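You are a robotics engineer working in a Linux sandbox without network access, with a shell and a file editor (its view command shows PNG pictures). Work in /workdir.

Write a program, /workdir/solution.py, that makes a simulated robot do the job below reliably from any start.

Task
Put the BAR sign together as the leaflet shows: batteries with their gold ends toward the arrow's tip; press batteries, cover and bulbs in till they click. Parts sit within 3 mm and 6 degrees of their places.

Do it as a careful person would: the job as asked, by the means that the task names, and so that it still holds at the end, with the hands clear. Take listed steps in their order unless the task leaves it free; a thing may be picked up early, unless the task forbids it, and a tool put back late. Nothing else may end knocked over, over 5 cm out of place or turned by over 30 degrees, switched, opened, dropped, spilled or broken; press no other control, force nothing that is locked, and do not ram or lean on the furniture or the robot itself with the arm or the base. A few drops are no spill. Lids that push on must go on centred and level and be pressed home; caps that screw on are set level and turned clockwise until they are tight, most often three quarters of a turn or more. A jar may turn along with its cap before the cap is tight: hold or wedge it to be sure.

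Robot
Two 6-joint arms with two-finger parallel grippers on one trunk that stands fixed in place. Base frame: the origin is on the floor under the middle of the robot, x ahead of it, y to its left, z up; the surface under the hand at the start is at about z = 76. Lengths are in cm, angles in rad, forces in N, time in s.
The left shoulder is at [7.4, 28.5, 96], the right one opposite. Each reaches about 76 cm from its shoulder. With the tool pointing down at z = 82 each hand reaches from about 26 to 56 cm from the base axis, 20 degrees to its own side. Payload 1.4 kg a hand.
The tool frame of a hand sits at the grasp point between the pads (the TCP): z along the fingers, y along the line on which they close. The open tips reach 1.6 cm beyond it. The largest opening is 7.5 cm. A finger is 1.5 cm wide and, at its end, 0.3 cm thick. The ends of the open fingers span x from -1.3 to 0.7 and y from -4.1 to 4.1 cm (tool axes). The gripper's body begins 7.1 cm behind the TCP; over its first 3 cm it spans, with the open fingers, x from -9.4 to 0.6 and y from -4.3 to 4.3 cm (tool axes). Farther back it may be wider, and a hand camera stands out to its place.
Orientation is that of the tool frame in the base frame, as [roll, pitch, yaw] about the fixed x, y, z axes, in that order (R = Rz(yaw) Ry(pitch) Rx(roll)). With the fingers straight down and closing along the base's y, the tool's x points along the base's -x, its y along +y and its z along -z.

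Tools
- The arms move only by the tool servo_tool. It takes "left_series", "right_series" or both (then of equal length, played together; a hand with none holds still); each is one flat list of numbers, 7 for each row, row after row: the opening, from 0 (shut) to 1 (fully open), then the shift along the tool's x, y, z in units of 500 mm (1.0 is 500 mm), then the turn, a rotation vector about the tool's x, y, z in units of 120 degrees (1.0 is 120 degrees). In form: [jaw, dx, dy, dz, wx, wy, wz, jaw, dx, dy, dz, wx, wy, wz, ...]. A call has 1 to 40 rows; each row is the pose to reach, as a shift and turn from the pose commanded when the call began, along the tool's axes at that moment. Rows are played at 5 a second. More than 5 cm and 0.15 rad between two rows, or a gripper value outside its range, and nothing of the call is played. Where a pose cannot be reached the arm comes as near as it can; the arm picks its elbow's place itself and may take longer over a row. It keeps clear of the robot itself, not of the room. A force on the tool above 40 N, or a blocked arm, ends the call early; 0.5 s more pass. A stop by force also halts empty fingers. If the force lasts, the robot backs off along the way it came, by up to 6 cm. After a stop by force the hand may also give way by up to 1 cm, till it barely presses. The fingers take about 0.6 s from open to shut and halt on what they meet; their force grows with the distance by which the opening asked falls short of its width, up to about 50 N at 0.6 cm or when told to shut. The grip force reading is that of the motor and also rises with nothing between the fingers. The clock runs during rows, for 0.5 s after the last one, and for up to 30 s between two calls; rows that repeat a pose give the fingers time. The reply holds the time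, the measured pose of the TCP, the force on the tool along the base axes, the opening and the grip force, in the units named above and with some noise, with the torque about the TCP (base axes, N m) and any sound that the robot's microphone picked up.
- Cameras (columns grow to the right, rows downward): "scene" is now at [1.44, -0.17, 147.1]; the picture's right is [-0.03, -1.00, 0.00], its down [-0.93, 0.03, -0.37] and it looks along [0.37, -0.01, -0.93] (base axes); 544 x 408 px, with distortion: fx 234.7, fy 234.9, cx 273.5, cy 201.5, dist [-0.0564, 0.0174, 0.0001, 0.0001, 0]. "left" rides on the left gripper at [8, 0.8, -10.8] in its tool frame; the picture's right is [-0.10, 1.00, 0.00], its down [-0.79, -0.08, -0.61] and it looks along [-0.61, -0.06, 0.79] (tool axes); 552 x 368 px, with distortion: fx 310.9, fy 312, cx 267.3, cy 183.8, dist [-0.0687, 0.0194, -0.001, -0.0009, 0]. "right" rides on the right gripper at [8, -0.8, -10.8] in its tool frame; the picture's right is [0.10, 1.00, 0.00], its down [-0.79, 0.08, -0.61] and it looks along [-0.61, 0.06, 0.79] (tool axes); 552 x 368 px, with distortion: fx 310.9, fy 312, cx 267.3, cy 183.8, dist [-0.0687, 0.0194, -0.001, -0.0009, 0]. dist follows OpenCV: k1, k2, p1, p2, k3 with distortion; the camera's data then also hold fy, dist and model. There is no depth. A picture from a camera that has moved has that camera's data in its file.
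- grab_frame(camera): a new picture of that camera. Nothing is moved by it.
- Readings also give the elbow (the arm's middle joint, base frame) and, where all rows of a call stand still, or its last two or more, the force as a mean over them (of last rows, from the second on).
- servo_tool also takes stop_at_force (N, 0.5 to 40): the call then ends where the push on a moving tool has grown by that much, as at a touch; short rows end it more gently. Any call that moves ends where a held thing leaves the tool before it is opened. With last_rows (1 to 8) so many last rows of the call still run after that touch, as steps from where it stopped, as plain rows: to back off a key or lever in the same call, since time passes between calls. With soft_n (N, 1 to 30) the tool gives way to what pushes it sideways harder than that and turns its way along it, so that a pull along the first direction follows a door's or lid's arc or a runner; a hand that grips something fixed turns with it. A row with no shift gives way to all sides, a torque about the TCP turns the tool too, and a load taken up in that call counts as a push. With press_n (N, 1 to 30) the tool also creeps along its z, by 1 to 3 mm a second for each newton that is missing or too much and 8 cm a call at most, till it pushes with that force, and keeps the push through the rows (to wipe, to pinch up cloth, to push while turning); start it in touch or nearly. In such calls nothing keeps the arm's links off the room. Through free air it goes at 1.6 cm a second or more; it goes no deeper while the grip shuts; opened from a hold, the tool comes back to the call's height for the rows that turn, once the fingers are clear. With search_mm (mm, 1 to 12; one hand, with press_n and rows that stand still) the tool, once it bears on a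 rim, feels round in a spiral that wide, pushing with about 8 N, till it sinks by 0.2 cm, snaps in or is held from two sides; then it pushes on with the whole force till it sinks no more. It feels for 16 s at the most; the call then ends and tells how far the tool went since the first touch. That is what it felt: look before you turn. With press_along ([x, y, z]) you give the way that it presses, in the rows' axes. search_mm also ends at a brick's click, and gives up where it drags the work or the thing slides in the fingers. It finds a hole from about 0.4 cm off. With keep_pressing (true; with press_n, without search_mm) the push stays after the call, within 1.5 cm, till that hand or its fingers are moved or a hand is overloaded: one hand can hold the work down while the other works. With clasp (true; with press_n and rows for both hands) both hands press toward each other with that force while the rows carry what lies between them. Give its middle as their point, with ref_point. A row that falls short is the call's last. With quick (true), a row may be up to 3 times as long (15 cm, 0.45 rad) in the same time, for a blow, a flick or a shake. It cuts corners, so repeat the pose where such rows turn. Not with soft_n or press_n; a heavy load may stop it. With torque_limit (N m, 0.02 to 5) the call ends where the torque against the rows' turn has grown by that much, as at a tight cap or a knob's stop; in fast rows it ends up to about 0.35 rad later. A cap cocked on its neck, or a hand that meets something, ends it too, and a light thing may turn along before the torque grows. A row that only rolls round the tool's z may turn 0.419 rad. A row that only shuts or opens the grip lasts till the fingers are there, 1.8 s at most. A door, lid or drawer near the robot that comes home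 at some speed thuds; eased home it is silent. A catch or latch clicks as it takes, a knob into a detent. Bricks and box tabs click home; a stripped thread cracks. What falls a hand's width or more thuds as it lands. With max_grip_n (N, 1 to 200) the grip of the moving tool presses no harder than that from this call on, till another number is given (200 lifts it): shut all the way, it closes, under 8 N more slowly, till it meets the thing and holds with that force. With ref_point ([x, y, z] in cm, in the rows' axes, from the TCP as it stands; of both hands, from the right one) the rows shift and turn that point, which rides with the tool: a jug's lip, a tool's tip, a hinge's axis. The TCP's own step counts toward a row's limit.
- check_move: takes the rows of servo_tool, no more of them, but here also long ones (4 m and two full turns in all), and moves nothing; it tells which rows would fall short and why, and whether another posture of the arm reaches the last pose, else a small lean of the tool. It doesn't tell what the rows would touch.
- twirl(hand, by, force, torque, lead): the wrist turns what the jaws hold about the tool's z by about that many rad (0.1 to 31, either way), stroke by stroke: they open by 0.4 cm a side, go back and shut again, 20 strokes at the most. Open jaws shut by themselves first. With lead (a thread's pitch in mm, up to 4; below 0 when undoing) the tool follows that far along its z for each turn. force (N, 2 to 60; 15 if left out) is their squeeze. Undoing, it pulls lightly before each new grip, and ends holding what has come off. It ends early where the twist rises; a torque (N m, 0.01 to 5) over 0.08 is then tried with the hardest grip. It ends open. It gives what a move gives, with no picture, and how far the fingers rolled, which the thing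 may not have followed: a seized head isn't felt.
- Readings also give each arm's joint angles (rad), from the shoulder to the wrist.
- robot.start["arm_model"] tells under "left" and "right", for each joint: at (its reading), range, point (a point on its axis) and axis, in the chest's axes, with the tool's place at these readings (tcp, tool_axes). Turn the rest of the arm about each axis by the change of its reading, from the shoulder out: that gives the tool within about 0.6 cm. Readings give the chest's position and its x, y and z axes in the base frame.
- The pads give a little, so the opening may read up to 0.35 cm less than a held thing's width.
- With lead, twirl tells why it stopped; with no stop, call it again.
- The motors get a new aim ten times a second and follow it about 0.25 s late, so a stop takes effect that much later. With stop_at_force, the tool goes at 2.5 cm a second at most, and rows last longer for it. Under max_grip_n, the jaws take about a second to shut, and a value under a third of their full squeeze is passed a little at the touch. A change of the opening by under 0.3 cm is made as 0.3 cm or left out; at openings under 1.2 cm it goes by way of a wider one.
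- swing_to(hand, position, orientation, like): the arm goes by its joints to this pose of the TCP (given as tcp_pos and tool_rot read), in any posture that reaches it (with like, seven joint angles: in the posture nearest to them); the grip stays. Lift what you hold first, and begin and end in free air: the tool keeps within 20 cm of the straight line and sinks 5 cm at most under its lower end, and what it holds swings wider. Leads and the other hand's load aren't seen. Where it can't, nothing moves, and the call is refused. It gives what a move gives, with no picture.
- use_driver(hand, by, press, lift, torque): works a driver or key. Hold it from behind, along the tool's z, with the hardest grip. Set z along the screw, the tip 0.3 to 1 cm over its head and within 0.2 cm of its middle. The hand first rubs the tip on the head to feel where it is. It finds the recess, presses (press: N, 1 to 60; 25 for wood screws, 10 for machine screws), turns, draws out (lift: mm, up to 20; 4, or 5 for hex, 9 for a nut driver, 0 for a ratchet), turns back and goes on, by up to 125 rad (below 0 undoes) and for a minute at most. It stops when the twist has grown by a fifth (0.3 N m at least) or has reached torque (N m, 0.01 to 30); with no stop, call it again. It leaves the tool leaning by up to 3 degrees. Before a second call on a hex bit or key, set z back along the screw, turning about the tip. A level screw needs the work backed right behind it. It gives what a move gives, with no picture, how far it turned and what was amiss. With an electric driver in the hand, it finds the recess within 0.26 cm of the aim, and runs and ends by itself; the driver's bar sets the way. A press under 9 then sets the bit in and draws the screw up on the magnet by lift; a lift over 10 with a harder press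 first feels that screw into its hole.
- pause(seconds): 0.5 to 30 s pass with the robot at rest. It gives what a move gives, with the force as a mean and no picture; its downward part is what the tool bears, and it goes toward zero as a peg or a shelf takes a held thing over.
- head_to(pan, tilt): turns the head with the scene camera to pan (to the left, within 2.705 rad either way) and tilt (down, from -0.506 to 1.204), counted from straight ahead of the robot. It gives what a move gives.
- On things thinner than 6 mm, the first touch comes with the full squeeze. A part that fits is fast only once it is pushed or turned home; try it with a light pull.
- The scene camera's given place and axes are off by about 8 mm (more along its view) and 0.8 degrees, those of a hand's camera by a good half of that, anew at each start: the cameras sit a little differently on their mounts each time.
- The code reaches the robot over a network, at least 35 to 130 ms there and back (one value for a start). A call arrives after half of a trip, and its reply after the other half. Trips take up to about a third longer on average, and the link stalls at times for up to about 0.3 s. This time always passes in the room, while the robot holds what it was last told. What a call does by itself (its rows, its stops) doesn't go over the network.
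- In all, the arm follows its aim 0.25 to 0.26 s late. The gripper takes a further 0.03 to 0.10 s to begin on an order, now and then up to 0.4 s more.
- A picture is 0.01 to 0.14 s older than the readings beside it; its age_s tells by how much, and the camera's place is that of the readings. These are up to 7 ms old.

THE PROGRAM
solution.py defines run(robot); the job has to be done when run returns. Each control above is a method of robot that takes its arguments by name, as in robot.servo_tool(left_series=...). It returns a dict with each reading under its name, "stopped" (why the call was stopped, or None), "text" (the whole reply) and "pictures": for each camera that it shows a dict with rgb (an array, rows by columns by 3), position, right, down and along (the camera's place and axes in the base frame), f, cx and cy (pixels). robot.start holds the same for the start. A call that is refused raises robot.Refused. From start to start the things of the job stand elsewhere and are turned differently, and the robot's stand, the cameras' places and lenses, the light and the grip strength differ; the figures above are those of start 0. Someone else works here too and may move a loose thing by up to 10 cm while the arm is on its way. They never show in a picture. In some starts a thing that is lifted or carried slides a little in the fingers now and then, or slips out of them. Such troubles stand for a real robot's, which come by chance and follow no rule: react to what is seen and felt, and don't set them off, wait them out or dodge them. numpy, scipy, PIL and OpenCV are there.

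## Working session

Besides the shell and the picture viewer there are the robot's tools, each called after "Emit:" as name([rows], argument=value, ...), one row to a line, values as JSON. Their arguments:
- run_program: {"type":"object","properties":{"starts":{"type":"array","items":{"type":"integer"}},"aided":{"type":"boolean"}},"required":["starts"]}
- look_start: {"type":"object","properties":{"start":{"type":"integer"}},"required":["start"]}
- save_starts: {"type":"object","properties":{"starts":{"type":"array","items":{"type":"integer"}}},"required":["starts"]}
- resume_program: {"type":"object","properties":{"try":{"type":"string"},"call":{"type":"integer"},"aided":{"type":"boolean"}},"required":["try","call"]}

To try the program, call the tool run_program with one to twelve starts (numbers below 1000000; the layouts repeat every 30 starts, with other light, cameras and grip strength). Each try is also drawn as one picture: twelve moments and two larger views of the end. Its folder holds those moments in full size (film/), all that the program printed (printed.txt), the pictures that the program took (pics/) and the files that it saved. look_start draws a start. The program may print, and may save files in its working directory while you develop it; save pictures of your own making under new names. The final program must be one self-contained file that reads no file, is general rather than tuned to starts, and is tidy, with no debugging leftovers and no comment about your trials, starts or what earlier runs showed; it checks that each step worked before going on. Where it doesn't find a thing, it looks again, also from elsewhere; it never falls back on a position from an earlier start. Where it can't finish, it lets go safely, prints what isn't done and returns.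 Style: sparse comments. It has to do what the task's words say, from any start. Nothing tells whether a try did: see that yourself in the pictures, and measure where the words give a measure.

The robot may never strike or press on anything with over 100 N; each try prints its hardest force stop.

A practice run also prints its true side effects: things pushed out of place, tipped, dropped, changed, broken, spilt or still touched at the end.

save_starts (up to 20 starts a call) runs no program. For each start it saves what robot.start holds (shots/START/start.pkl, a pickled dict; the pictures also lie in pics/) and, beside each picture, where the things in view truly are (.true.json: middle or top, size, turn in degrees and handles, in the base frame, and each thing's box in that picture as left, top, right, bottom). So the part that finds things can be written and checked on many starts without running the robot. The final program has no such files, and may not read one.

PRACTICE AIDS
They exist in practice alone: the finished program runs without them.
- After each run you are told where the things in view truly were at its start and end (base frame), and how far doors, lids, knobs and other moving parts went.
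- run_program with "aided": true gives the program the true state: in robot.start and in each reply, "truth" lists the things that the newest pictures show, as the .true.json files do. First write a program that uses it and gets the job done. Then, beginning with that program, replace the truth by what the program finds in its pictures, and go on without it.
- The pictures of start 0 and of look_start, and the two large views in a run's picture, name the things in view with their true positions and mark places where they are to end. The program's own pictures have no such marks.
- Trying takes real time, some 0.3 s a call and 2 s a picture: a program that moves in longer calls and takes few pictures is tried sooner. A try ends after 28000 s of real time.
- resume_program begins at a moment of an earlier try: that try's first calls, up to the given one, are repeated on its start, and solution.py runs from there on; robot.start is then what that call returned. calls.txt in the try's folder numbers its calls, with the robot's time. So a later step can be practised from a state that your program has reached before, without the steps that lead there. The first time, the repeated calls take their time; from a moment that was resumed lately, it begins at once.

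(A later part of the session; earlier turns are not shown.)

```bash
cd /workdir; wc -l src/*.py; cat src/a_geometry.py src/b_pictures.py
```

```text
  118 src/a_geometry.py
  311 src/b_pictures.py
   49 src/c_hand.py
  275 src/d_kit.py
  259 src/e_arm.py
  192 src/f_room.py
  149 src/g_plan.py
  371 src/h_job.py
 1724 total
"""Assembles the BAR sign: batteries, cover, letter tiles, white bulbs, yellow bulbs.

Lengths are in cm. Poses are 4x4 matrices; a small motion is a rotation vector followed by a shift.
"""
import itertools

import cv2
import numpy as np
from scipy.spatial.transform import Rotation

X, Y, Z = np.eye(3)
DOWN = np.diag([-1.0, 1.0, -1.0])
DEG = np.pi / 180


class Trouble(Exception):
    """A step did not work."""


# ---------------------------------------------------------------- geometry

def rot(w):
    return cv2.Rodrigues(np.asarray(w, float))[0]


def rotvec(R):
    return Rotation.from_matrix(R).as_rotvec()


def pose(p=(0, 0, 0), R=np.eye(3)):
    T = np.eye(4)
    T[:3, :3], T[:3, 3] = R, p
    return T


def level(p, yaw=0.0):
    return pose(p, rot(Z * yaw))


def motion(d):
    return pose(d[3:], rot(d[:3]))


def between(A, B):
    D = inv(A) @ B
    return np.r_[rotvec(D[:3, :3]), D[:3, 3]]


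def inv(T):
    return np.linalg.inv(T)


def apply(T, P):
    return np.asarray(P, float) @ T[:3, :3].T + T[:3, 3]


def shifted(T, d):
    return pose(d) @ T


def norm(v):
    return np.linalg.norm(v, axis=-1)


def unit(v):
    return v / np.maximum(norm(v), 1e-9)[..., None]


def heading(v):
    return np.arctan2(v[1], v[0])


def slant(T):
    return np.arccos(np.clip(T[2, 2], -1, 1))


def flat(T, height):
    return level((T[0, 3], T[1, 3], height), heading(T[:3, 0]))


def corners(half):
    return np.array(list(itertools.product((-1, 1), repeat=3))) * half


def block(low, high):
    """A box, as (pose, half sizes)."""
    return pose(np.add(low, high) / 2), np.subtract(high, low) / 2


def carried(T, boxes):
    return [(T @ B, half) for B, half in boxes]


def clearance(P, boxes, most=6.0):
    """Signed distance from each point to the nearest box, capped at most."""
    Q = P.reshape(-1, 3)
    best = np.full(len(Q), most)
    for B, half in boxes:
        near = np.arange(len(Q))
        for k, extent in list(enumerate(np.abs(B[:3, :3]) @ half + most))[::-1]:
            near = near[np.abs(Q[near, k] - B[k, 3]) < extent]
        d = np.abs((Q[near] - B[:3, 3]) @ B[:3, :3]) - half
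        best[near] = np.minimum(best[near], norm(np.maximum(d, 0)) + np.minimum(d.max(-1), 0))
    return best.reshape(P.shape[:-1])


def hidden(eye, P, boxes, margin=0.1):
    """Which points lie behind a box, seen from eye. A box does not hide its own surface."""
    out = np.zeros(len(P), bool)
    for B, half in boxes:
        e, Q = (eye - B[:3, 3]) @ B[:3, :3], (P - B[:3, 3]) @ B[:3, :3]
        ray = Q - e + 1e-9
        a, b = (-half - margin - e) / ray, (half + margin - e) / ray
        enter, leave = np.minimum(a, b).max(1), np.maximum(a, b).min(1)
        out |= (enter < leave) & (enter < 1) & (leave > 0) & (np.abs((np.abs(Q) - half).max(1)) > margin)
    return out


# ---------------------------------------------------------------- pictures

# Ranges of log(red/green), log(blue/green) and of the brightest channel. Glossy black also mirrors its surroundings.
COLOURS = {
    'red': ((0.54, 3), (-0.25, 0.3), (25, 400)),
    'green': ((-0.55, -0.14), (-0.35, -0.04), (25, 220)),
    'blue': ((-1.2, -0.05), (0.22, 3), (30, 400)),
    'teal': ((-3, -0.24), (-0.08, 0.16), (35, 400)),
    'yellow': ((-0.02, 0.42), (-3, -0.62), (50, 400)),
    'gold': ((-0.04, 0.27), (-1.2, -0.22), (50, 400)),
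    'white': ((-0.13, 0.14), (-0.2, 0.1), (135, 400)),
    'pale': ((-0.13, 0.17), (-0.22, 0.12), (50, 400)),
    'cream': ((-0.13, 0.15), (-0.26, 0.08), (110, 400)),
    'black': ((-0.14, 0.17), (-0.14, 0.15), (-50, 125), (-0.2, 0.4), (-0.34, 0.15), (-50, 92)),
    'dark': ((-0.2, 0.6), (-0.6, 0.2), (-50, 80)),
}
SWELL = 0.4
MAT = (-0.32, -0.17, 110)
# Channel weights whose sum rises outward across each kind of edge on the sign.
CONTRASTS = {'bright': (0, -0.5, -0.5), 'on red': (1, -0.3, -0.3), 'hole': (0.5, 0.5, 0.5), 'wood': (-1, 0, 0)}


class Picture:
    def __init__(self, data):
        self.rgb = cv2.GaussianBlur(np.asarray(data['rgb'], np.float32), (0, 0), 0.7)
        self.focal = np.array([data['f'], data.get('fy', data['f'])])
        self.centre = np.array([data['cx'], data['cy']])
        self.dist = np.array(data.get('dist', np.zeros(5)), float)
        axes = np.array([data['right'], data['down'], data['along']], float).T
        self.place = pose(data['position'], rot(rotvec(axes)))
        self.free = np.ones(self.rgb.shape[:2], np.float32)
        self.tones, self.maps = balanced_tones(self.rgb), {}

    def project(self, P):
        """Pixels of points given in the camera's frame."""
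        x, y = np.moveaxis(P[..., :2] / np.maximum(P[..., 2:], 0.05), -1, 0).clip(-2, 2)
        k1, k2, p1, p2 = self.dist[:4]
        r2 = x * x + y * y
        scale = 1 + k1 * r2 + k2 * r2 * r2
        u = x * scale + 2 * p1 * x * y + p2 * (r2 + 2 * x * x)
        v = y * scale + 2 * p2 * x * y + p1 * (r2 + 2 * y * y)
        return np.stack([u, v], -1) * self.focal + self.centre

    def pixels(self, P):
        return self.project(apply(inv(self.place), P))

    def cover(self, P):
        """Leaves the outline of these camera-frame points out of all searches."""
        hull = cv2.convexHull(np.round(self.project(P)).astype(np.int32))
        cv2.fillConvexPoly(self.free, hull, 0)
        cv2.polylines(self.free, [hull], True, 0, 3)

    def colour(self, name):
        """How well each pixel matches a colour, from 0 to 1."""
        if name not in self.maps:
            self.maps[name] = colour_match(self.tones, name)
        return self.maps[name]


def colour_match(tones, name):
    low, high = np.moveaxis(np.array(COLOURS[name], np.float32).reshape(-1, 3, 1, 1, 2), -1, 0)
    soft = np.array([0.08, 0.08, 30], np.float32).reshape(3, 1, 1)
    return np.clip(0.5 + np.minimum(tones - low, high - tones) / soft, 0, 1).prod(1).max(0)


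def balanced_tones(rgb):
    """The three values that COLOURS speaks of, with the camera's cast and brightness taken out by the green mat."""
    r, g, b = np.moveaxis(np.log(rgb + 10), -1, 0)
    tones = np.stack([r - g, b - g, rgb.max(2)])
    mat = colour_match(tones, 'green') > 0.5
    if mat.mean() > 0.015:
        seen = np.median(tones[:, mat], 1)
        tones[:2] -= np.clip(seen[:2] - MAT[:2], -0.12, 0.12)[:, None, None] * np.clip((258 - tones[2]) / 30, 0, 1)
        tones[2] *= np.clip(MAT[2] / seen[2], 0.7, 1.4) ** 0.7
    return tones


def sample(image, uv, how=cv2.INTER_LINEAR):
    rows = np.asarray(uv, np.float32).reshape(-1, uv.shape[-2], 2)
    return cv2.remap(image, rows, None, how).reshape(uv.shape[:-1] + image.shape[2:])


class Mark:
    """Points of a model that show a colour ('on'), that do not ('off'), or beyond whose outline it ends ('around')."""

    def __init__(self, kind, colour, points, normals, weight=1.0):
        self.kind, self.colour, self.weight = kind, colour, weight
        self.points = np.array(points, float)
        self.normals = np.broadcast_to(normals, self.points.shape)

    def match(self, pic, T):
        turn = T[:, :3, :3].transpose(0, 2, 1)
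        P, normals = self.points @ turn + T[:, None, :3, 3], self.normals @ turn
        facing = -(unit(P) * normals).sum(-1)
        weight = np.clip(facing, 0, 0.5) + 1e-6
        if self.kind == 'around':
            P, weight = P + normals * (0.15 + 1.6 * P[..., 2:] / pic.focal[0]), np.exp(-(facing / 0.25) ** 2) + 1e-6
        uv = pic.project(P)
        match, free = sample(pic.colour(self.colour), uv), sample(pic.free, uv)
        match = free * (match if self.kind == 'on' else 1 - match) + (1 - free) * 0.5
        return (match * weight).sum(1) / weight.sum(1)


class Pattern:
    """Points of a model that are light, and others that are dark."""
    weight = 1.0

    def __init__(self, light, dark):
        self.points = np.vstack([light, dark])
        self.signs = np.r_[np.ones(len(light)), -np.ones(len(dark))]

    def match(self, pic, T):
        uv = pic.project(self.points @ T[:, :3, :3].transpose(0, 2, 1) + T[:, None, :3, 3])
        free = sample(pic.free, uv) + 1e-6
        a, b = (v - (v * free).sum(1, keepdims=True) / free.sum(1, keepdims=True) for v in (sample(pic.rgb, uv)[..., 0], self.signs))
        agree = (a * b * free).sum(1) / np.sqrt(((a * a + 25) * free).sum(1) * (b * b * free).sum(1) + 1e-9)
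        return np.clip(agree, 0, 1) * free.mean(1) + 0.4 * (1 - free.mean(1))


def likeness(pic, shape, poses):
    """How well the picture shows the shape at each pose, from 0 to 1."""
    T = inv(pic.place) @ poses
    matches = [np.concatenate([mark.match(pic, T[i:i + 2000]) for i in range(0, len(T), 2000)]) for mark in shape.marks]
    return np.exp(np.average(np.log(0.15 + 0.85 * np.array(matches)), 0, [mark.weight for mark in shape.marks]))


def climb(pic, shape, start, spread, rounds=9, crowd=70):
    """Improves a pose by random steps about the world's axes; returns its likeness and the pose."""
    draw = np.random.default_rng(0)
    spread, best = np.array(spread, float), np.zeros(6)
    for i in range(rounds):
        steps = best + draw.normal(size=(crowd, 6)) * spread * 0.75 ** i
        steps[0] = best
        poses = np.tile(start, (crowd, 1, 1))
        poses[:, :3, :3] = Rotation.from_rotvec(steps[:, :3]).as_matrix() @ start[:3, :3]
        poses[:, :3, 3] += steps[:, 3:]
        scores = likeness(pic, shape, poses)
        order = np.argsort(0.002 * np.square(steps / (spread + 1e-9)).sum(1) - scores)
        best = steps[order[:5]].mean(0) if i < rounds - 2 else steps[order[0]]
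    return scores[order[0]], poses[order[0]]


def search(pic, shape, poses, spread, most=6, apart=1.5):
    """The best of many poses, each improved, as a sorted list of (likeness, pose)."""
    if not len(poses):
        return []
    scores, found = likeness(pic, shape, poses), []
    while len(found) < most and scores.max() > 0.52:
        T = poses[scores.argmax()]
        found.append(climb(pic, shape, T, spread))
        turned = np.einsum('nij,ij->n', poses[:, :3, :3], T[:3, :3]) < 2.4
        scores[(norm(poses[:, :3, 3] - T[:3, 3]) < apart) & ~turned] = 0
    return sorted(found, key=lambda item: -item[0])


# An edge is (kind, points, tangents, outward directions).

def line(kind, a, b, out, spacing=0.6):
    a, b = np.array(a, float), np.array(b, float)
    n = max(1, round(norm(b - a) / spacing))
    return kind, a + np.outer((np.arange(n) + 0.5) / n, b - a), np.tile(unit(b - a), (n, 1)), np.tile(out, (n, 1))


def arc(kind, centre, axis, middle, radius, span=1.3, n=8):
    angles = np.linspace(-span, span, n)[:, None]
    out = np.cos(angles) * middle + np.sin(angles) * np.cross(axis, middle)
    return kind, centre + radius * out, np.cross(axis, out), out


def loop(kind, points, sign=1, spacing=0.6):
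    points = np.array(points, float)
    return [line(kind, a, b, sign * unit(np.cross(b - a, Z)), spacing) for a, b in zip(points, np.roll(points, -1, 0))]


def box_edges(kind, half, bevel, eye, spacing=0.33):
    """The outline of a box with rounded edges."""
    edges = []
    for k, a, b in itertools.product(range(3), (-1, 1), (-1, 1)):
        along, first, second = np.roll(np.eye(3), -k, 0) * [[1], [a], [b]]
        middle, run = (first + second) * (half - bevel), along * (half - 0.2)
        if (first @ (eye - middle)) * (second @ (eye - middle)) < 0:
            out = unit(np.cross(along, eye - middle))
            out *= np.sign(out @ (first + second))
            edges.append(line(kind, middle + bevel * out - run, middle + bevel * out + run, out, spacing))
    return edges


def drum_edges(kind, axis, low, high, radius, eye, ends):
    """The sides of a cylinder, and the outline of the ends whose direction along the axis is listed."""
    up = eye - axis * (eye @ axis)
    lean, up = min(0.9, radius / norm(up)), unit(up)
    edges = []
    for s in (-1, 1):
        out = lean * up + s * np.sqrt(1 - lean ** 2) * np.cross(axis, up)
        edges.append(line(kind, low * axis + radius * out, high * axis + radius * out, out, 0.22))
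    for s in ends:
        centre = axis * (high if s > 0 else low)
        edges.append(arc(kind, centre, axis, -up, radius, 1.1) if s * axis @ (eye - centre) > 0 else
                     arc(kind, centre, axis, up, radius, 1.1)[:3] + (np.tile(s * axis, (8, 1)),))
    return edges


def ball_edges(kind, radius, eye):
    view, ratio = unit(eye), radius / norm(eye)
    middle = unit(Z - view * view[2] + 1e-3 * X)
    return [arc(kind, view * radius * ratio, view, middle, radius * np.sqrt(1 - ratio ** 2), 3.06, 44)]


def rectangle(u, half_u, half_v, z):
    return [(u - half_u, -half_v, z), (u + half_u, -half_v, z), (u + half_u, half_v, z), (u - half_u, half_v, z)]


def edge_strength(pic, kind, uv):
    """Edge strength along rows of pixels that run outward in half-pixel steps, less four steps at each end."""
    rgb = sample(pic.rgb, uv, cv2.INTER_CUBIC)
    if kind == 'ridge':
        level_ = rgb[..., 1:].mean(-1)
        sides = np.stack([level_[:, 8:], level_[:, :-8]])
        return level_[:, 4:-4] - (sides.max(0) + sides.mean(0)) / 2
    rise = rgb[:, 5:-3] - rgb[:, 3:-5]
    if kind in CONTRASTS:
        return rise @ np.array(CONTRASTS[kind])
    if kind == 'finger':
        return norm(rise) * (rise.max(-1) > 0)
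    if kind == 'crease':
        return norm(rise)
    match = sample(pic.colour(kind), uv)
    deeper = sample(pic.colour(kind), uv - 5 * (uv[:, 1:2] - uv[:, :1]))
    return norm(rise), 0.1 + np.maximum(match, 0.8 * deeper)[:, :-8] * (1 - 0.8 * match[:, 8:])


def find_edges(pic, T, edges, reach, boxes):
    """Looks for each edge point along its normal. T is the model's pose in the camera's frame."""
    kinds = np.array([e[0] for e in edges for _ in e[1]])
    P, along, out = (np.vstack([e[i] for e in edges]) for i in (1, 2, 3))
    uv = pic.project(apply(T, P))
    normal = unit((pic.project(apply(T, P + 0.01 * along)) - uv)[:, ::-1] * (-1, 1))
    normal *= np.sign(((pic.project(apply(T, P + 0.01 * out)) - uv) * normal).sum(1))[:, None]
    seen = sample(pic.free, uv[:, None] + np.array([-2, 0, 2])[:, None] * normal[:, None]).min(1) > 0.99
    seen &= (apply(T, P)[:, 2] > 3) & ~hidden(inv(T)[:3, 3], P, boxes)
    kinds, P, uv, normal = kinds[seen], P[seen], uv[seen], normal[seen]
    steps = np.arange(-reach - 2, reach + 2.01, 0.5)
    offset, found = np.zeros(len(P)), np.zeros(len(P), bool)
    for kind in set(kinds):
        mine = kinds == kind
        track = uv[mine, None] + steps[:, None] * normal[mine, None]
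        strength, weight = edge_strength(pic, kind, track), 1
        if kind in COLOURS:
            strength, weight = strength
        free = sample(pic.free, track)
        score = np.maximum(strength, 0) ** 0.7 * weight * np.exp(-0.7 * (steps[4:-4] / reach) ** 2)
        score *= free[:, 8:] * free[:, :-8]
        peak = (strength[:, 1:-1] >= strength[:, 2:]) & (strength[:, 1:-1] >= strength[:, :-2])
        score = score[:, 1:-1] * peak
        i, rows = score.argmax(1), np.arange(mine.sum())
        a, b, c = (strength[rows, i + k] for k in range(3))
        offset[mine] = steps[i + 5] + 0.25 * (a - c) / np.minimum(a - 2 * b + c, -1e-6)
        found[mine] = score[rows, i] > 1.2
    outline = np.isin(kinds, list(COLOURS))
    return P[found], (uv + offset[:, None] * normal)[found], normal[found], outline[found], len(P)


class Fit:
    """Aligns a model's edges with a picture.

    guess is the model's pose in the world, edges a function of the eye in the model's frame, and
    spread tells how far the guess may be off, as a motion of the frame pivot (given in the world).
    A seventh unknown is the number of pixels by which blur and glare swell a coloured outline.
    """

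    def __init__(self, pic, guess, edges, spread, reaches, boxes=(), pivot=None, start=None):
        pivot = pose(guess[:3, 3]) if pivot is None else pivot
        before, after = inv(pic.place) @ pivot, inv(pivot) @ guess
        prior = np.diag(1 / np.square([*spread, SWELL]))
        d = np.zeros(7) if start is None else np.r_[between(pivot, start @ inv(after)), 0]
        info, self.count, self.share, self.score = np.zeros((7, 7)), 0, 0.0, 0.0
        for reach in reaches:
            T = before @ motion(d[:6]) @ after
            P, uv, normal, outline, seen = find_edges(pic, T, edges(inv(T)[:3, 3]), reach, carried(inv(pic.place @ T), boxes))
            if len(P) < 6:
                self.count, self.share = 0, 0.0
                break

            def miss(d):
                return ((pic.project(apply(before @ motion(d[:6]) @ after, P)) - uv) * normal).sum(1) + d[6] * outline

            noise = max(0.35, reach / 5)
            for _ in range(4):
                r = miss(d)
                J = np.array([miss(d + e) - r for e in np.eye(7) * 1e-5]).T / 1e-5
                weighted = J.T / (noise ** 2 + r ** 2) / 3
                info = weighted @ J
                d = d - np.linalg.solve(info + prior, weighted @ r + prior @ d)
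            self.count = int((np.abs(miss(d)) < 0.8).sum())
            self.share, self.score = self.count / seen, 2 * self.count - seen - d @ prior @ d
        self.motion, self.pose, self.swell = d[:6], pivot @ motion(d[:6]) @ after, d[6]
        self.info = info[:6, :6] - np.outer(info[6, :6], info[6, :6]) / (info + prior)[6, 6]
        self.spread = np.sqrt(np.diag(np.linalg.inv(info + prior)))[:6]


def best_fit(fits, least, count, enough=2):
    """The best of the fits that match a share and a count of their edge points. A share of enough ends the trying."""
    good = []
    for fit in fits:
        if fit.count >= count and fit.share > least:
            good.append(fit)
            if fit.share > enough:
                break
    return max(good, key=lambda fit: fit.score, default=None)
```

```bash
cd /workdir; cat src/c_hand.py src/d_kit.py
```

```text
# ---------------------------------------------------------------- the hand (tool frame)

FINGER_Z = np.array([-4.5, -3.5, -2.5, -1.5, -0.5, 0.5, 1.5])
FINGER_FRONT = [0.72, 0.74, 0.71, 0.83, 0.65, 0.73, 0.70]
FINGER_BACK = [-4.6, -3.93, -3.3, -2.67, -2.07, -1.35, -0.4]
FINGER_THICK = [2.07, 1.63, 1.26, 0.70, 0.64, 0.40, 0.24]
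TIP = 1.6
FULL = 7.5


def finger_edges(width):
    edges = []
    for s in (-1, 1):
        outer = np.c_[FINGER_FRONT, s * (width / 2 + np.array(FINGER_THICK)), FINGER_Z]
        inner = np.c_[FINGER_BACK, np.full(7, s * width / 2), FINGER_Z][1:]
        edges += [line('finger', a, b, s * Y, 0.25) for a, b in zip(outer, outer[1:])]
        edges += [line('finger', a, b, -s * Y, 0.35) for a, b in zip(inner, inner[1:])]
    return edges


def hand_outlines(width):
    """Convex pieces that cover the hand in its own camera's picture."""
    pieces = [np.array(list(itertools.product((-4, 0.8), (-7, 7), (-8, -6))), float)]
    sections = [(TIP, -0.32, 0.26), (0.5, -1.35, 0.44), (-1.4, -2.65, 0.8), (-4.5, -4.7, 2.15), (-6.3, -6.5, 2.9)]
    for s, pair in itertools.product((-1, 1), zip(sections, sections[1:])):
        pieces.append(np.array([(x, s * (width / 2 + t), z) for z, back, thick in pair
                                for x in (back, 0.76) for t in (0, thick)]))
    return pieces


def hand_points(width):
    """Balls (x, y, z, radius) that cover the fingers, the gripper's body and the camera."""
    balls = []
    for z in (TIP, 1.3, 0.95, 0.55, 0.1, -0.4, -1, -1.7, -2.5, -3.4, -4.3, -5.3, -6.3):
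        back = np.interp(z, [-6.3, -1.4, 0.5, TIP], [-6.5, -2.65, -1.35, -0.32])
        thick = np.interp(z, [-6.3, -4.5, -1.4, 0.5, TIP], [2.9, 2.15, 0.8, 0.44, 0.26])
        for x in np.linspace(back, 0.74, 4 if z == TIP else 2):
            balls += [(x, s * (width / 2 + t), z, 0) for s in (-1, 1) for t in (0, thick)]
    balls += itertools.product(np.linspace(-8.6, -0.2, 5), np.linspace(-3.5, 3.5, 4), [-7.9], [1.1])
    balls += itertools.product((-7.4, -1.4), (-2.5, 2.5), (-11, -15), [2.6])
    balls += [(8.5, y, -11.45, 1.75) for y in (-0.85, 0.85)] + [(6, 0, -12.5, 1.75), (3, 0, -12.5, 1.75)]
    return np.array(balls, float)


def hand_turn(azimuth, tilt, roll=0.0):
    """The tool's axes with its fingers leaning from straight down toward a compass direction."""
    return rot(Z * azimuth) @ rot(-Y * tilt) @ DOWN @ rot(Z * roll)


# ---------------------------------------------------------------- the kit
# The sign's frame: x toward the arrow's tip, y toward the letters' tops, z up from the board.

TABLE, BOARD_HEIGHT, TRAY_TOP = 76.0, 1.2, 1.8
FACE, RIM, FRAME_TOP, SOCKET_TOP, HOLDER_TOP = 1.9, 2.69, 2.456, 3.135, 3.28
OUTLINE = np.array([(-17.6, -7.08), (7.7, -7.08), (7.7, -11.02), (18.12, 0), (7.7, 11.02), (7.7, 7.08), (-17.6, 7.08)])
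HOLDER, SLOTS = -13.27, (1.49, -1.49)
FRAMES = {'B': -5.8, 'A': -0.41, 'R': 4.99}
SOCKETS = {'white': [(0, 5), (10.2, 0), (0, -5)], 'yellow': [(9.6, 6), (-8.5, 5), (15, 0), (9.6, -6), (-8.5, -5)]}
ALL_SOCKETS = SOCKETS['white'] + SOCKETS['yellow']
SEATS = [('battery', pose((HOLDER, v, 2.78))) for v in SLOTS] + [('cover', pose((HOLDER, 0, FACE + 1.04)))]
SEATS += [('tile ' + letter, pose((u, 0, FACE + 0.86))) for letter, u in FRAMES.items()]
SEATS += [(colour + ' bulb', pose((u, v, SOCKET_TOP + 1.77))) for colour in SOCKETS for u, v in SOCKETS[colour]]
LETTERS = {
    'B': [[(-1.16, 0.12), (0.32, 0.12), (0.72, 0.34), (0.91, 0.78), (0.91, 1.16), (0.72, 1.6), (0.32, 1.8), (-1.16, 1.8),
           (-1.16, -1.8), (0.42, -1.8), (0.93, -1.55), (1.15, -1.12), (1.15, -0.58), (0.93, -0.15), (0.32, 0.12)]],
    'A': [[(-1.26, -1.81), (0, 1.81), (1.26, -1.81)], [(-0.86, -0.71), (0.86, -0.71)]],
    'R': [[(-1.15, -1.84), (-1.15, 1.8), (0.41, 1.8), (0.88, 1.57), (1.1, 1.11), (1.1, 0.61), (0.88, 0.17), (0.41, -0.08),
           (-1.15, -0.08)], [(0.05, -0.08), (1.15, -1.84)]],
}


def grid(*values):
    return np.array(list(itertools.product(*values)), float)


def tube(axis, heights, radius, n=8):
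    """Points on a cylinder, and their normals."""
    out = np.array([rot(axis * angle) @ Y for angle in np.arange(n) * 2 * np.pi / n])
    return np.vstack([h * axis + radius * out for h in heights]), np.tile(out, (len(heights), 1))


def box_marks(colour, half):
    sides, rim = [], []
    for k, a, t in itertools.product(range(3), (-1, 1), (-0.8, 0, 0.8)):
        along, first, second = np.roll(np.eye(3), -k, 0) * [[1], [a], [1]]
        sides += [((along * t + first + second * u) * half, first) for u in (-0.8, 0, 0.8)]
        for b, angle in itertools.product((-1, 1), (0.3, 0.785, 1.27)):
            rim.append(((along * t + first + b * second) * half, first * np.cos(angle) + b * second * np.sin(angle)))
    return [Mark('on', colour, *zip(*sides)), Mark('around', colour, *zip(*rim))]


class Board:
    """The green mat with the bulbs' tray. Its origin is the middle of its top."""
    pose, half = None, np.array([38.5, 15.0, BOARD_HEIGHT / 2])
    tray = block((14, -13.6, 0), (36, -3.8, TRAY_TOP))
    holes = grid((16, 22, 28, 34), (-11.6, -5.8), [TRAY_TOP])
    backdrop = [block((-70, 18, 4), (70, 40, 30)), block((-40, 16, -2), (26, 40, 4))]
    sign_room = block((-38.5, -14, 0), (9, 15, 6))
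    solid = [block(-half * (1, 1, 2), half * (1, 1, 0)), tray]
    solid += [block(p - (0.3, 0.15, 0), p + (0.3, 0.15, 0.3)) for p in grid((-32.3, -29.3, -23.7, -20.7), (-12.6, -10.8), [0])]

    def __init__(self):
        _, inside, _, out = (np.vstack(column) for column in zip(*loop('', rectangle(0, 38.5, 15, 0), 1, 3)))
        tray = grid(np.linspace(15, 35, 6), (-12.8, -8.7, -4.6), [TRAY_TOP])
        self.marks = [Mark('on', 'green', inside - 0.9 * out, Z), Mark('off', 'green', inside + 0.9 * out, Z),
                      Mark('on', 'green', inside - 2.5 * out, Z), Mark('off', 'green', tray, Z)]

    def edges(self, eye):
        centre, half = self.tray[0][:3, 3], self.tray[1]
        tray = [(kind, P + centre, along, out) for kind, P, along, out in box_edges('wood', half, 0, eye - centre, 0.6)]
        return loop('green', rectangle(0, 38.5, 15, 0), 1, 1.0) + tray


class Sign:
    pose, sure = None, False

    def __init__(self, parts):
        self.parts = parts
        self.fittings = [block((u - 0.9, v - 0.9, FACE), (u + 0.9, v + 0.9, SOCKET_TOP)) for u, v in ALL_SOCKETS]
        self.fittings += [block((u - 0.2, -2.6, FACE), (u + 0.2, 2.6, HOLDER_TOP)) for u in (HOLDER - 2.76, HOLDER + 2.76)]
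        self.frames = [block((-8.45, v - 0.2, FACE), (7.63, v + 0.2, FRAME_TOP)) for v in (-2.94, 2.94)]
        self.frames += [block((u - 0.2, -3, FACE), (u + 0.2, 3, FRAME_TOP)) for u in (-8.24, -3.1, 2.29, 7.43)]
        for a, b in zip(OUTLINE, np.roll(OUTLINE, -1, 0)):
            wall = level(np.r_[(a + b) / 2, RIM / 2], heading(b - a))
            self.fittings.append((wall, np.array([norm(b - a) / 2, 0.12, RIM / 2])))
        self.floors = [block((-17.6, -7.08, 0), (10, 7.08, FACE)), block((-8.45, -3.14, 0), (7.63, 3.14, FRAME_TOP)),
                       block((HOLDER - 2.96, -2.6, 0), (HOLDER + 2.96, 2.6, 2.06)),
                       (level((12.5, 0, FACE / 2), np.pi / 4), np.array([3.9, 3.9, FACE / 2]))]
        self.solid = self.fittings + self.floors
        self.solid += [block((HOLDER + u - 0.25, -2.55, 0), (HOLDER + u + 0.25, 2.55, 2.85)) for u in (-1.6, 1.6)]
        _, rim, _, out = (np.vstack(column) for column in zip(*loop('', np.c_[OUTLINE, np.full(7, FACE)], 1, 1.5)))
        sockets = np.c_[ALL_SOCKETS, np.full(8, 2.6)]
        holder = grid(HOLDER + np.array([-2, 0, 2]), (-1.8, 0, 1.8), [2.3])
        self.marks = [Mark('on', 'red', rim - 1.1 * out + 0.3 * Z, Z), Mark('off', 'red', rim + 1.1 * out + 0.5 * Z, Z),
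                      Mark('off', 'red', np.vstack([sockets, holder]), Z)]

    def edges(self, eye):
        edges = loop('ridge', np.c_[OUTLINE, np.full(7, RIM)])
        edges += loop('bright', rectangle(FRAMES['A'], 8.04, 3.14, FRAME_TOP))
        slabs = {part.name: part for part in self.parts if part.fitted and isinstance(part, Slab)}
        for letter, u in FRAMES.items():
            edges += [] if 'tile ' + letter in slabs else loop('bright', rectangle(u, 2.235, 2.736, FRAME_TOP), -1)
        for u, v in ALL_SOCKETS:
            near = unit(np.array([eye[0] - u, eye[1] - v, 0]))
            edges += [arc('on red', np.array([u, v, FACE]), Z, near, 0.966),
                      arc('on red', np.array([u, v, SOCKET_TOP]), Z, -near, 0.966),
                      arc('hole', np.array([u, v, SOCKET_TOP]), Z, -near, 0.62, n=6)]
        for s in () if 'cover' in slabs else (-1, 1):
            z = FACE if s * eye[1] > 2.59 else 2.06
            edges.append(line('on red', (HOLDER - 2.5, s * 2.59, z), (HOLDER + 2.5, s * 2.59, z), s * Y))
            z = FACE if s * (eye[0] - HOLDER) > 2.96 else HOLDER_TOP
            edges.append(line('on red', (HOLDER + s * 2.96, -2.5, z), (HOLDER + s * 2.96, 2.5, z), s * X))
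        for part in slabs.values():
            for kind, P, along, out in part.edges(apply(inv(part.seat), eye)):
                P, turn = apply(part.seat, P), part.seat[:3, :3].T
                clear = P[:, 2] > FRAME_TOP + 0.15
                edges.append((kind, P[clear], along[clear] @ turn, out[clear] @ turn))
        return edges


class Part:
    """A loose part.

    rests are the ways it can lie on a surface, twins the turns that leave it looking the same, and entry
    its height above the seat where it may first touch. holds are tool poses in the part's frame, each with
    the width that it spans and a cost; skewed ones are good enough only for fetching it.
    """
    pose, seat, sure, clicks, tips = None, None, False, True, True
    twins, skewed, faces, leans, homes = [np.eye(4)], [], [], [0], np.zeros((0, 4, 4))
    stances, room, relay, blur = 16, 1.6, 5.0, 0.06
    spread, play = (0.1, 0.1, 0.15, 0.4, 0.4, 0.3), np.array([0.04, 0.1, 0.06, 0.22, 0.15, 0.22])

    @property
    def fitted(self):
        return self.seat is not None

    @property
    def solid(self):
        return [(np.eye(4), self.half)]

    @property
    def rests(self):
        return [level(Z * self.half[2], yaw) for yaw in np.arange(16) * np.pi / 8]

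    @property
    def hull(self):
        return np.vstack([apply(B, grid(*[np.linspace(-1, 1, 3 + 2 * (h > 2)) for h in half[:2]], (-1, 1)) * half) for B, half in self.solid])

    def tidy(self, T):
        """Of the poses that look the same, the most upright."""
        return T

    def pinched(self, grip):
        """What closing fingers make of the part's pose in the tool's frame: they centre it and square it up."""
        square = min((s * grip[:3, k] for k in self.faces for s in (-1, 1)), key=lambda axis: -axis[1], default=Y)
        return pose(grip[:3, 3] * (1, 0, 1), rot(np.cross(square, Y)) @ grip[:3, :3])

    @staticmethod
    def awkwardness(turns):
        return np.array([25 * (1 - T[2, 2]) for T in turns])


class Slab(Part):
    faces, leans = [0, 1], np.array([0, -12, 12, -24, 24]) * DEG

    def __init__(self):
        self.holds = self.pinches([0], range(0, 71, 5))
        self.skewed = self.pinches([-30, -20, -15, -10, -5, 5, 10, 15, 20, 30], range(20, 71, 5))

    def pinches(self, twists, tilts):
        """Holds from each side, with the fingertips short of the middle by slide and above the bottom by foot."""
        holds = []
        for side, twist, tilt, foot in itertools.product(range(4 // len(self.twins)), twists, tilts, (0.55, 0.85, 1.15)):
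            length, width, height = self.half[[side % 2, 1 - side % 2, 2]]
            turn, skew = hand_turn(0, tilt * DEG), abs(np.tan(twist * DEG))
            for slide in np.unique(np.minimum([0, 0.8, 1.6, length] if not twist else [0, length], length - 0.6 - width * skew)):
                ahead = max(0.75, 1.5 - tilt / 45)
                behind = min(0.5 + (2 * height - foot) * np.tan(tilt * DEG), length - slide - width * skew)
                span = 2 * width / np.cos(twist * DEG) + skew * (ahead + behind)
                place = (-turn[0] @ (0.1, 0, 1.0), np.tan(twist * DEG) * (behind - ahead) / 2, foot - height - turn[2] @ (0.74, 0, TIP))
                cost = 0.5 * slide ** 2 + (foot / height) ** 3 + (tilt / 45) ** 2 + (twist / 11) ** 2 + 8 * np.exp((span - FULL) / 0.3)
                if span < FULL - 0.45:
                    holds.append((level((0, 0, 0), side * np.pi / 2) @ level(-slide * X, twist * DEG) @ pose(place, turn), span, cost))
        return holds


class Battery(Part):
    """Its x axis points to the gold end."""
    name, colour, half, entry = 'battery', 'blue', np.array([2.5, 0.715, 0.715]), 1.25
    twins = [pose(R=rot(X * roll * DEG)) for roll in range(-27, 28, 3)]
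    holds = [(hand_turn(way, tilt * DEG), depth) for way in (0, np.pi) for tilt in (0, 10, 20, 30) for depth in (0.3, 0.45, 0.6)]
    holds = [(pose((-turn[0] @ (0.1, 0, 1.0), 0, -depth - turn[2] @ (0.74, 0, TIP)), turn), 1.43, 6 * (0.6 - depth) + 8 * turn[0, 2] ** 2)
             for turn, depth in holds]

    def __init__(self):
        rim, out = tube(X, (-2, -0.8, 0.5), 0.715, 16)
        self.marks = [Mark('on', 'blue', *tube(X, (-2.1, -1.3, -0.4, 0.5), 0.6)), Mark('around', 'blue', rim, out),
                      Mark('off', 'blue', [(-3.4, 0, 0), (1.6, 0, 0.5), (2, 0, 0.5)], Z, 0.5),
                      Mark('on', 'gold', *tube(X, (1.4, 1.9), 0.5), 0.4)]

    def edges(self, eye):
        band = arc('blue', 0.96 * X, X, unit(eye * (0, 1, 1)), 0.715, 1.1)[:3] + (np.tile(X, (8, 1)),)
        return (drum_edges('blue', X, -2.5, 0.96, 0.715, eye, [-1]) + [band] +
                drum_edges('crease', X, 0.96, 2.31, 0.715, eye, [1]))

    def tidy(self, T):
        return T @ pose(R=rot(X * np.arctan2(-T[2, 1], T[2, 2])))

    def pinched(self, grip):
        return pose(grip[:3, 3] * (1, 0, 1), rot(np.cross(grip[:3, 0], grip[:3, 0] * (1, 0, 1))) @ grip[:3, :3])


class Cover(Slab):
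    name, colour, half, entry = 'cover', 'black', np.array([3.33, 2.95, 1.04]), 1.4
    twins, stances = [np.eye(4), level((0, 0, 0), np.pi)], 8

    def __init__(self):
        super().__init__()
        self.marks = box_marks('black', self.half)

    def edges(self, eye):
        return box_edges('black', self.half, 0.04, eye)


class Tile(Slab):
    half, entry, clicks = np.array([2.2, 2.7, 0.86]), FRAME_TOP - FACE, False
    solid = [block(-half, half + 0.25 * Z)]

    def __init__(self, letter, colour):
        super().__init__()
        self.name, self.colour = 'tile ' + letter, colour
        strokes = [(np.r_[a, 0.82], np.r_[b, 0.82]) for stroke in LETTERS[letter] for a, b in zip(stroke, stroke[1:])]
        spine = np.vstack([line('', a, b, Z, 0.1)[1] for a, b in strokes])
        sides = [line('', a, b, s * unit(np.cross(b - a, Z)), 0.3)[1:] for a, b in strokes for s in (-1, 1)]
        P, along, out = (np.vstack(column) for column in zip(*sides))
        alone = norm((P + 0.5 * out)[:, None] - spine).min(1) > 0.44
        self.flanks = P[alone], along[alone], out[alone]
        bare = grid(np.linspace(-1.85, 1.85, 7), np.linspace(-2.35, 2.35, 8), [0.86])
        bare = bare[norm(bare[:, None] - spine).min(1) > 0.55]
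        faces, rim = box_marks(colour, self.half - 0.05)
        upright = np.abs(faces.normals[:, 2]) < 0.5
        letter = spine[::4] + 0.15 * Z
        self.marks = [Mark('on', colour, bare, Z), Pattern(letter, bare) if colour == 'teal' else Pattern(bare, letter), rim,
                      Mark('on', colour, faces.points[upright], faces.normals[upright], 0.4)]

    def edges(self, eye):
        edges = box_edges(self.colour, self.half, 0.2, eye)
        if eye[2] > 2:
            P, along, side = self.flanks
            out = unit(np.cross(along, eye - P))
            out *= np.sign((out * side).sum(1))[:, None]
            out = np.where(out[:, 2:] < 0, side, out)
            edges.append(('bright' if self.colour == 'teal' else 'hole', P + 0.295 * out, along, out))
        return edges


class Bulb(Part):
    """Its origin is the globe's centre; the stem points along -z."""
    COLLAR, FOOT = -1.77, -2.82
    half, entry, tips = np.array([1.25, 1.25, -FOOT]), 1.05, False
    spread, stances, relay, blur = (0.03, 0.03, 0.3, 0.4, 0.4, 0.25), 1, 7.0, 0.12
    solid = [block((-1.1, -1.1, -1.1), (1.1, 1.1, 1.25)), block((-0.7, -0.7, FOOT), (0.7, 0.7, -1.1))]
    rests = [level(Z * -FOOT)] + [level(Z * 1.25, yaw) @ pose(R=rot(Y * 76 * DEG)) for yaw in np.arange(12) * np.pi / 6]
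    twins = [level((0, 0, 0), yaw) for yaw in np.arange(24) * np.pi / 12]
    homes = np.array([pose(hole + 1.77 * Z) for hole in Board.holes])
    holds = [(pose(R=hand_turn(0, tilt * DEG)) @ pose((0.2, 0, -0.6)), 2.5, (tilt / 35) ** 2) for tilt in range(0, 56, 5)]

    def __init__(self, colour):
        self.name, self.colour = colour + ' bulb', colour
        out = np.array([rot(Z * 2.4 * i) @ rot(Y * np.arccos(1 - (i + 0.5) / 40)) @ Z for i in range(80)])
        self.marks = [Mark('on', colour, 1.1 * out[:64:2], out[:64:2]), Mark('around', colour, 1.25 * out, out),
                      Mark('on', 'dark', *tube(Z, [-1.6], 0.85, 12), 0.3)]

    def edges(self, eye):
        edges = drum_edges('dark', Z, self.COLLAR, -1.15, 0.87, eye, [-1])
        edges += drum_edges('crease', Z, self.FOOT, self.COLLAR - 0.3, 0.57, eye, [-1])
        shown = [norm(np.cross(e[1], unit(e[1] - eye))) > 1.35 for e in edges]
        globe = ball_edges('pale' if self.colour == 'white' else self.colour, 1.238, eye)
        return globe + [(e[0],) + tuple(a[m] for a in e[1:]) for e, m in zip(edges, shown)]

    def tidy(self, T):
        return pose(T[:3, 3]) if slant(T) < 0.15 else T @ level((0, 0, 0), heading(-Z @ T[:3, :3]))
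```

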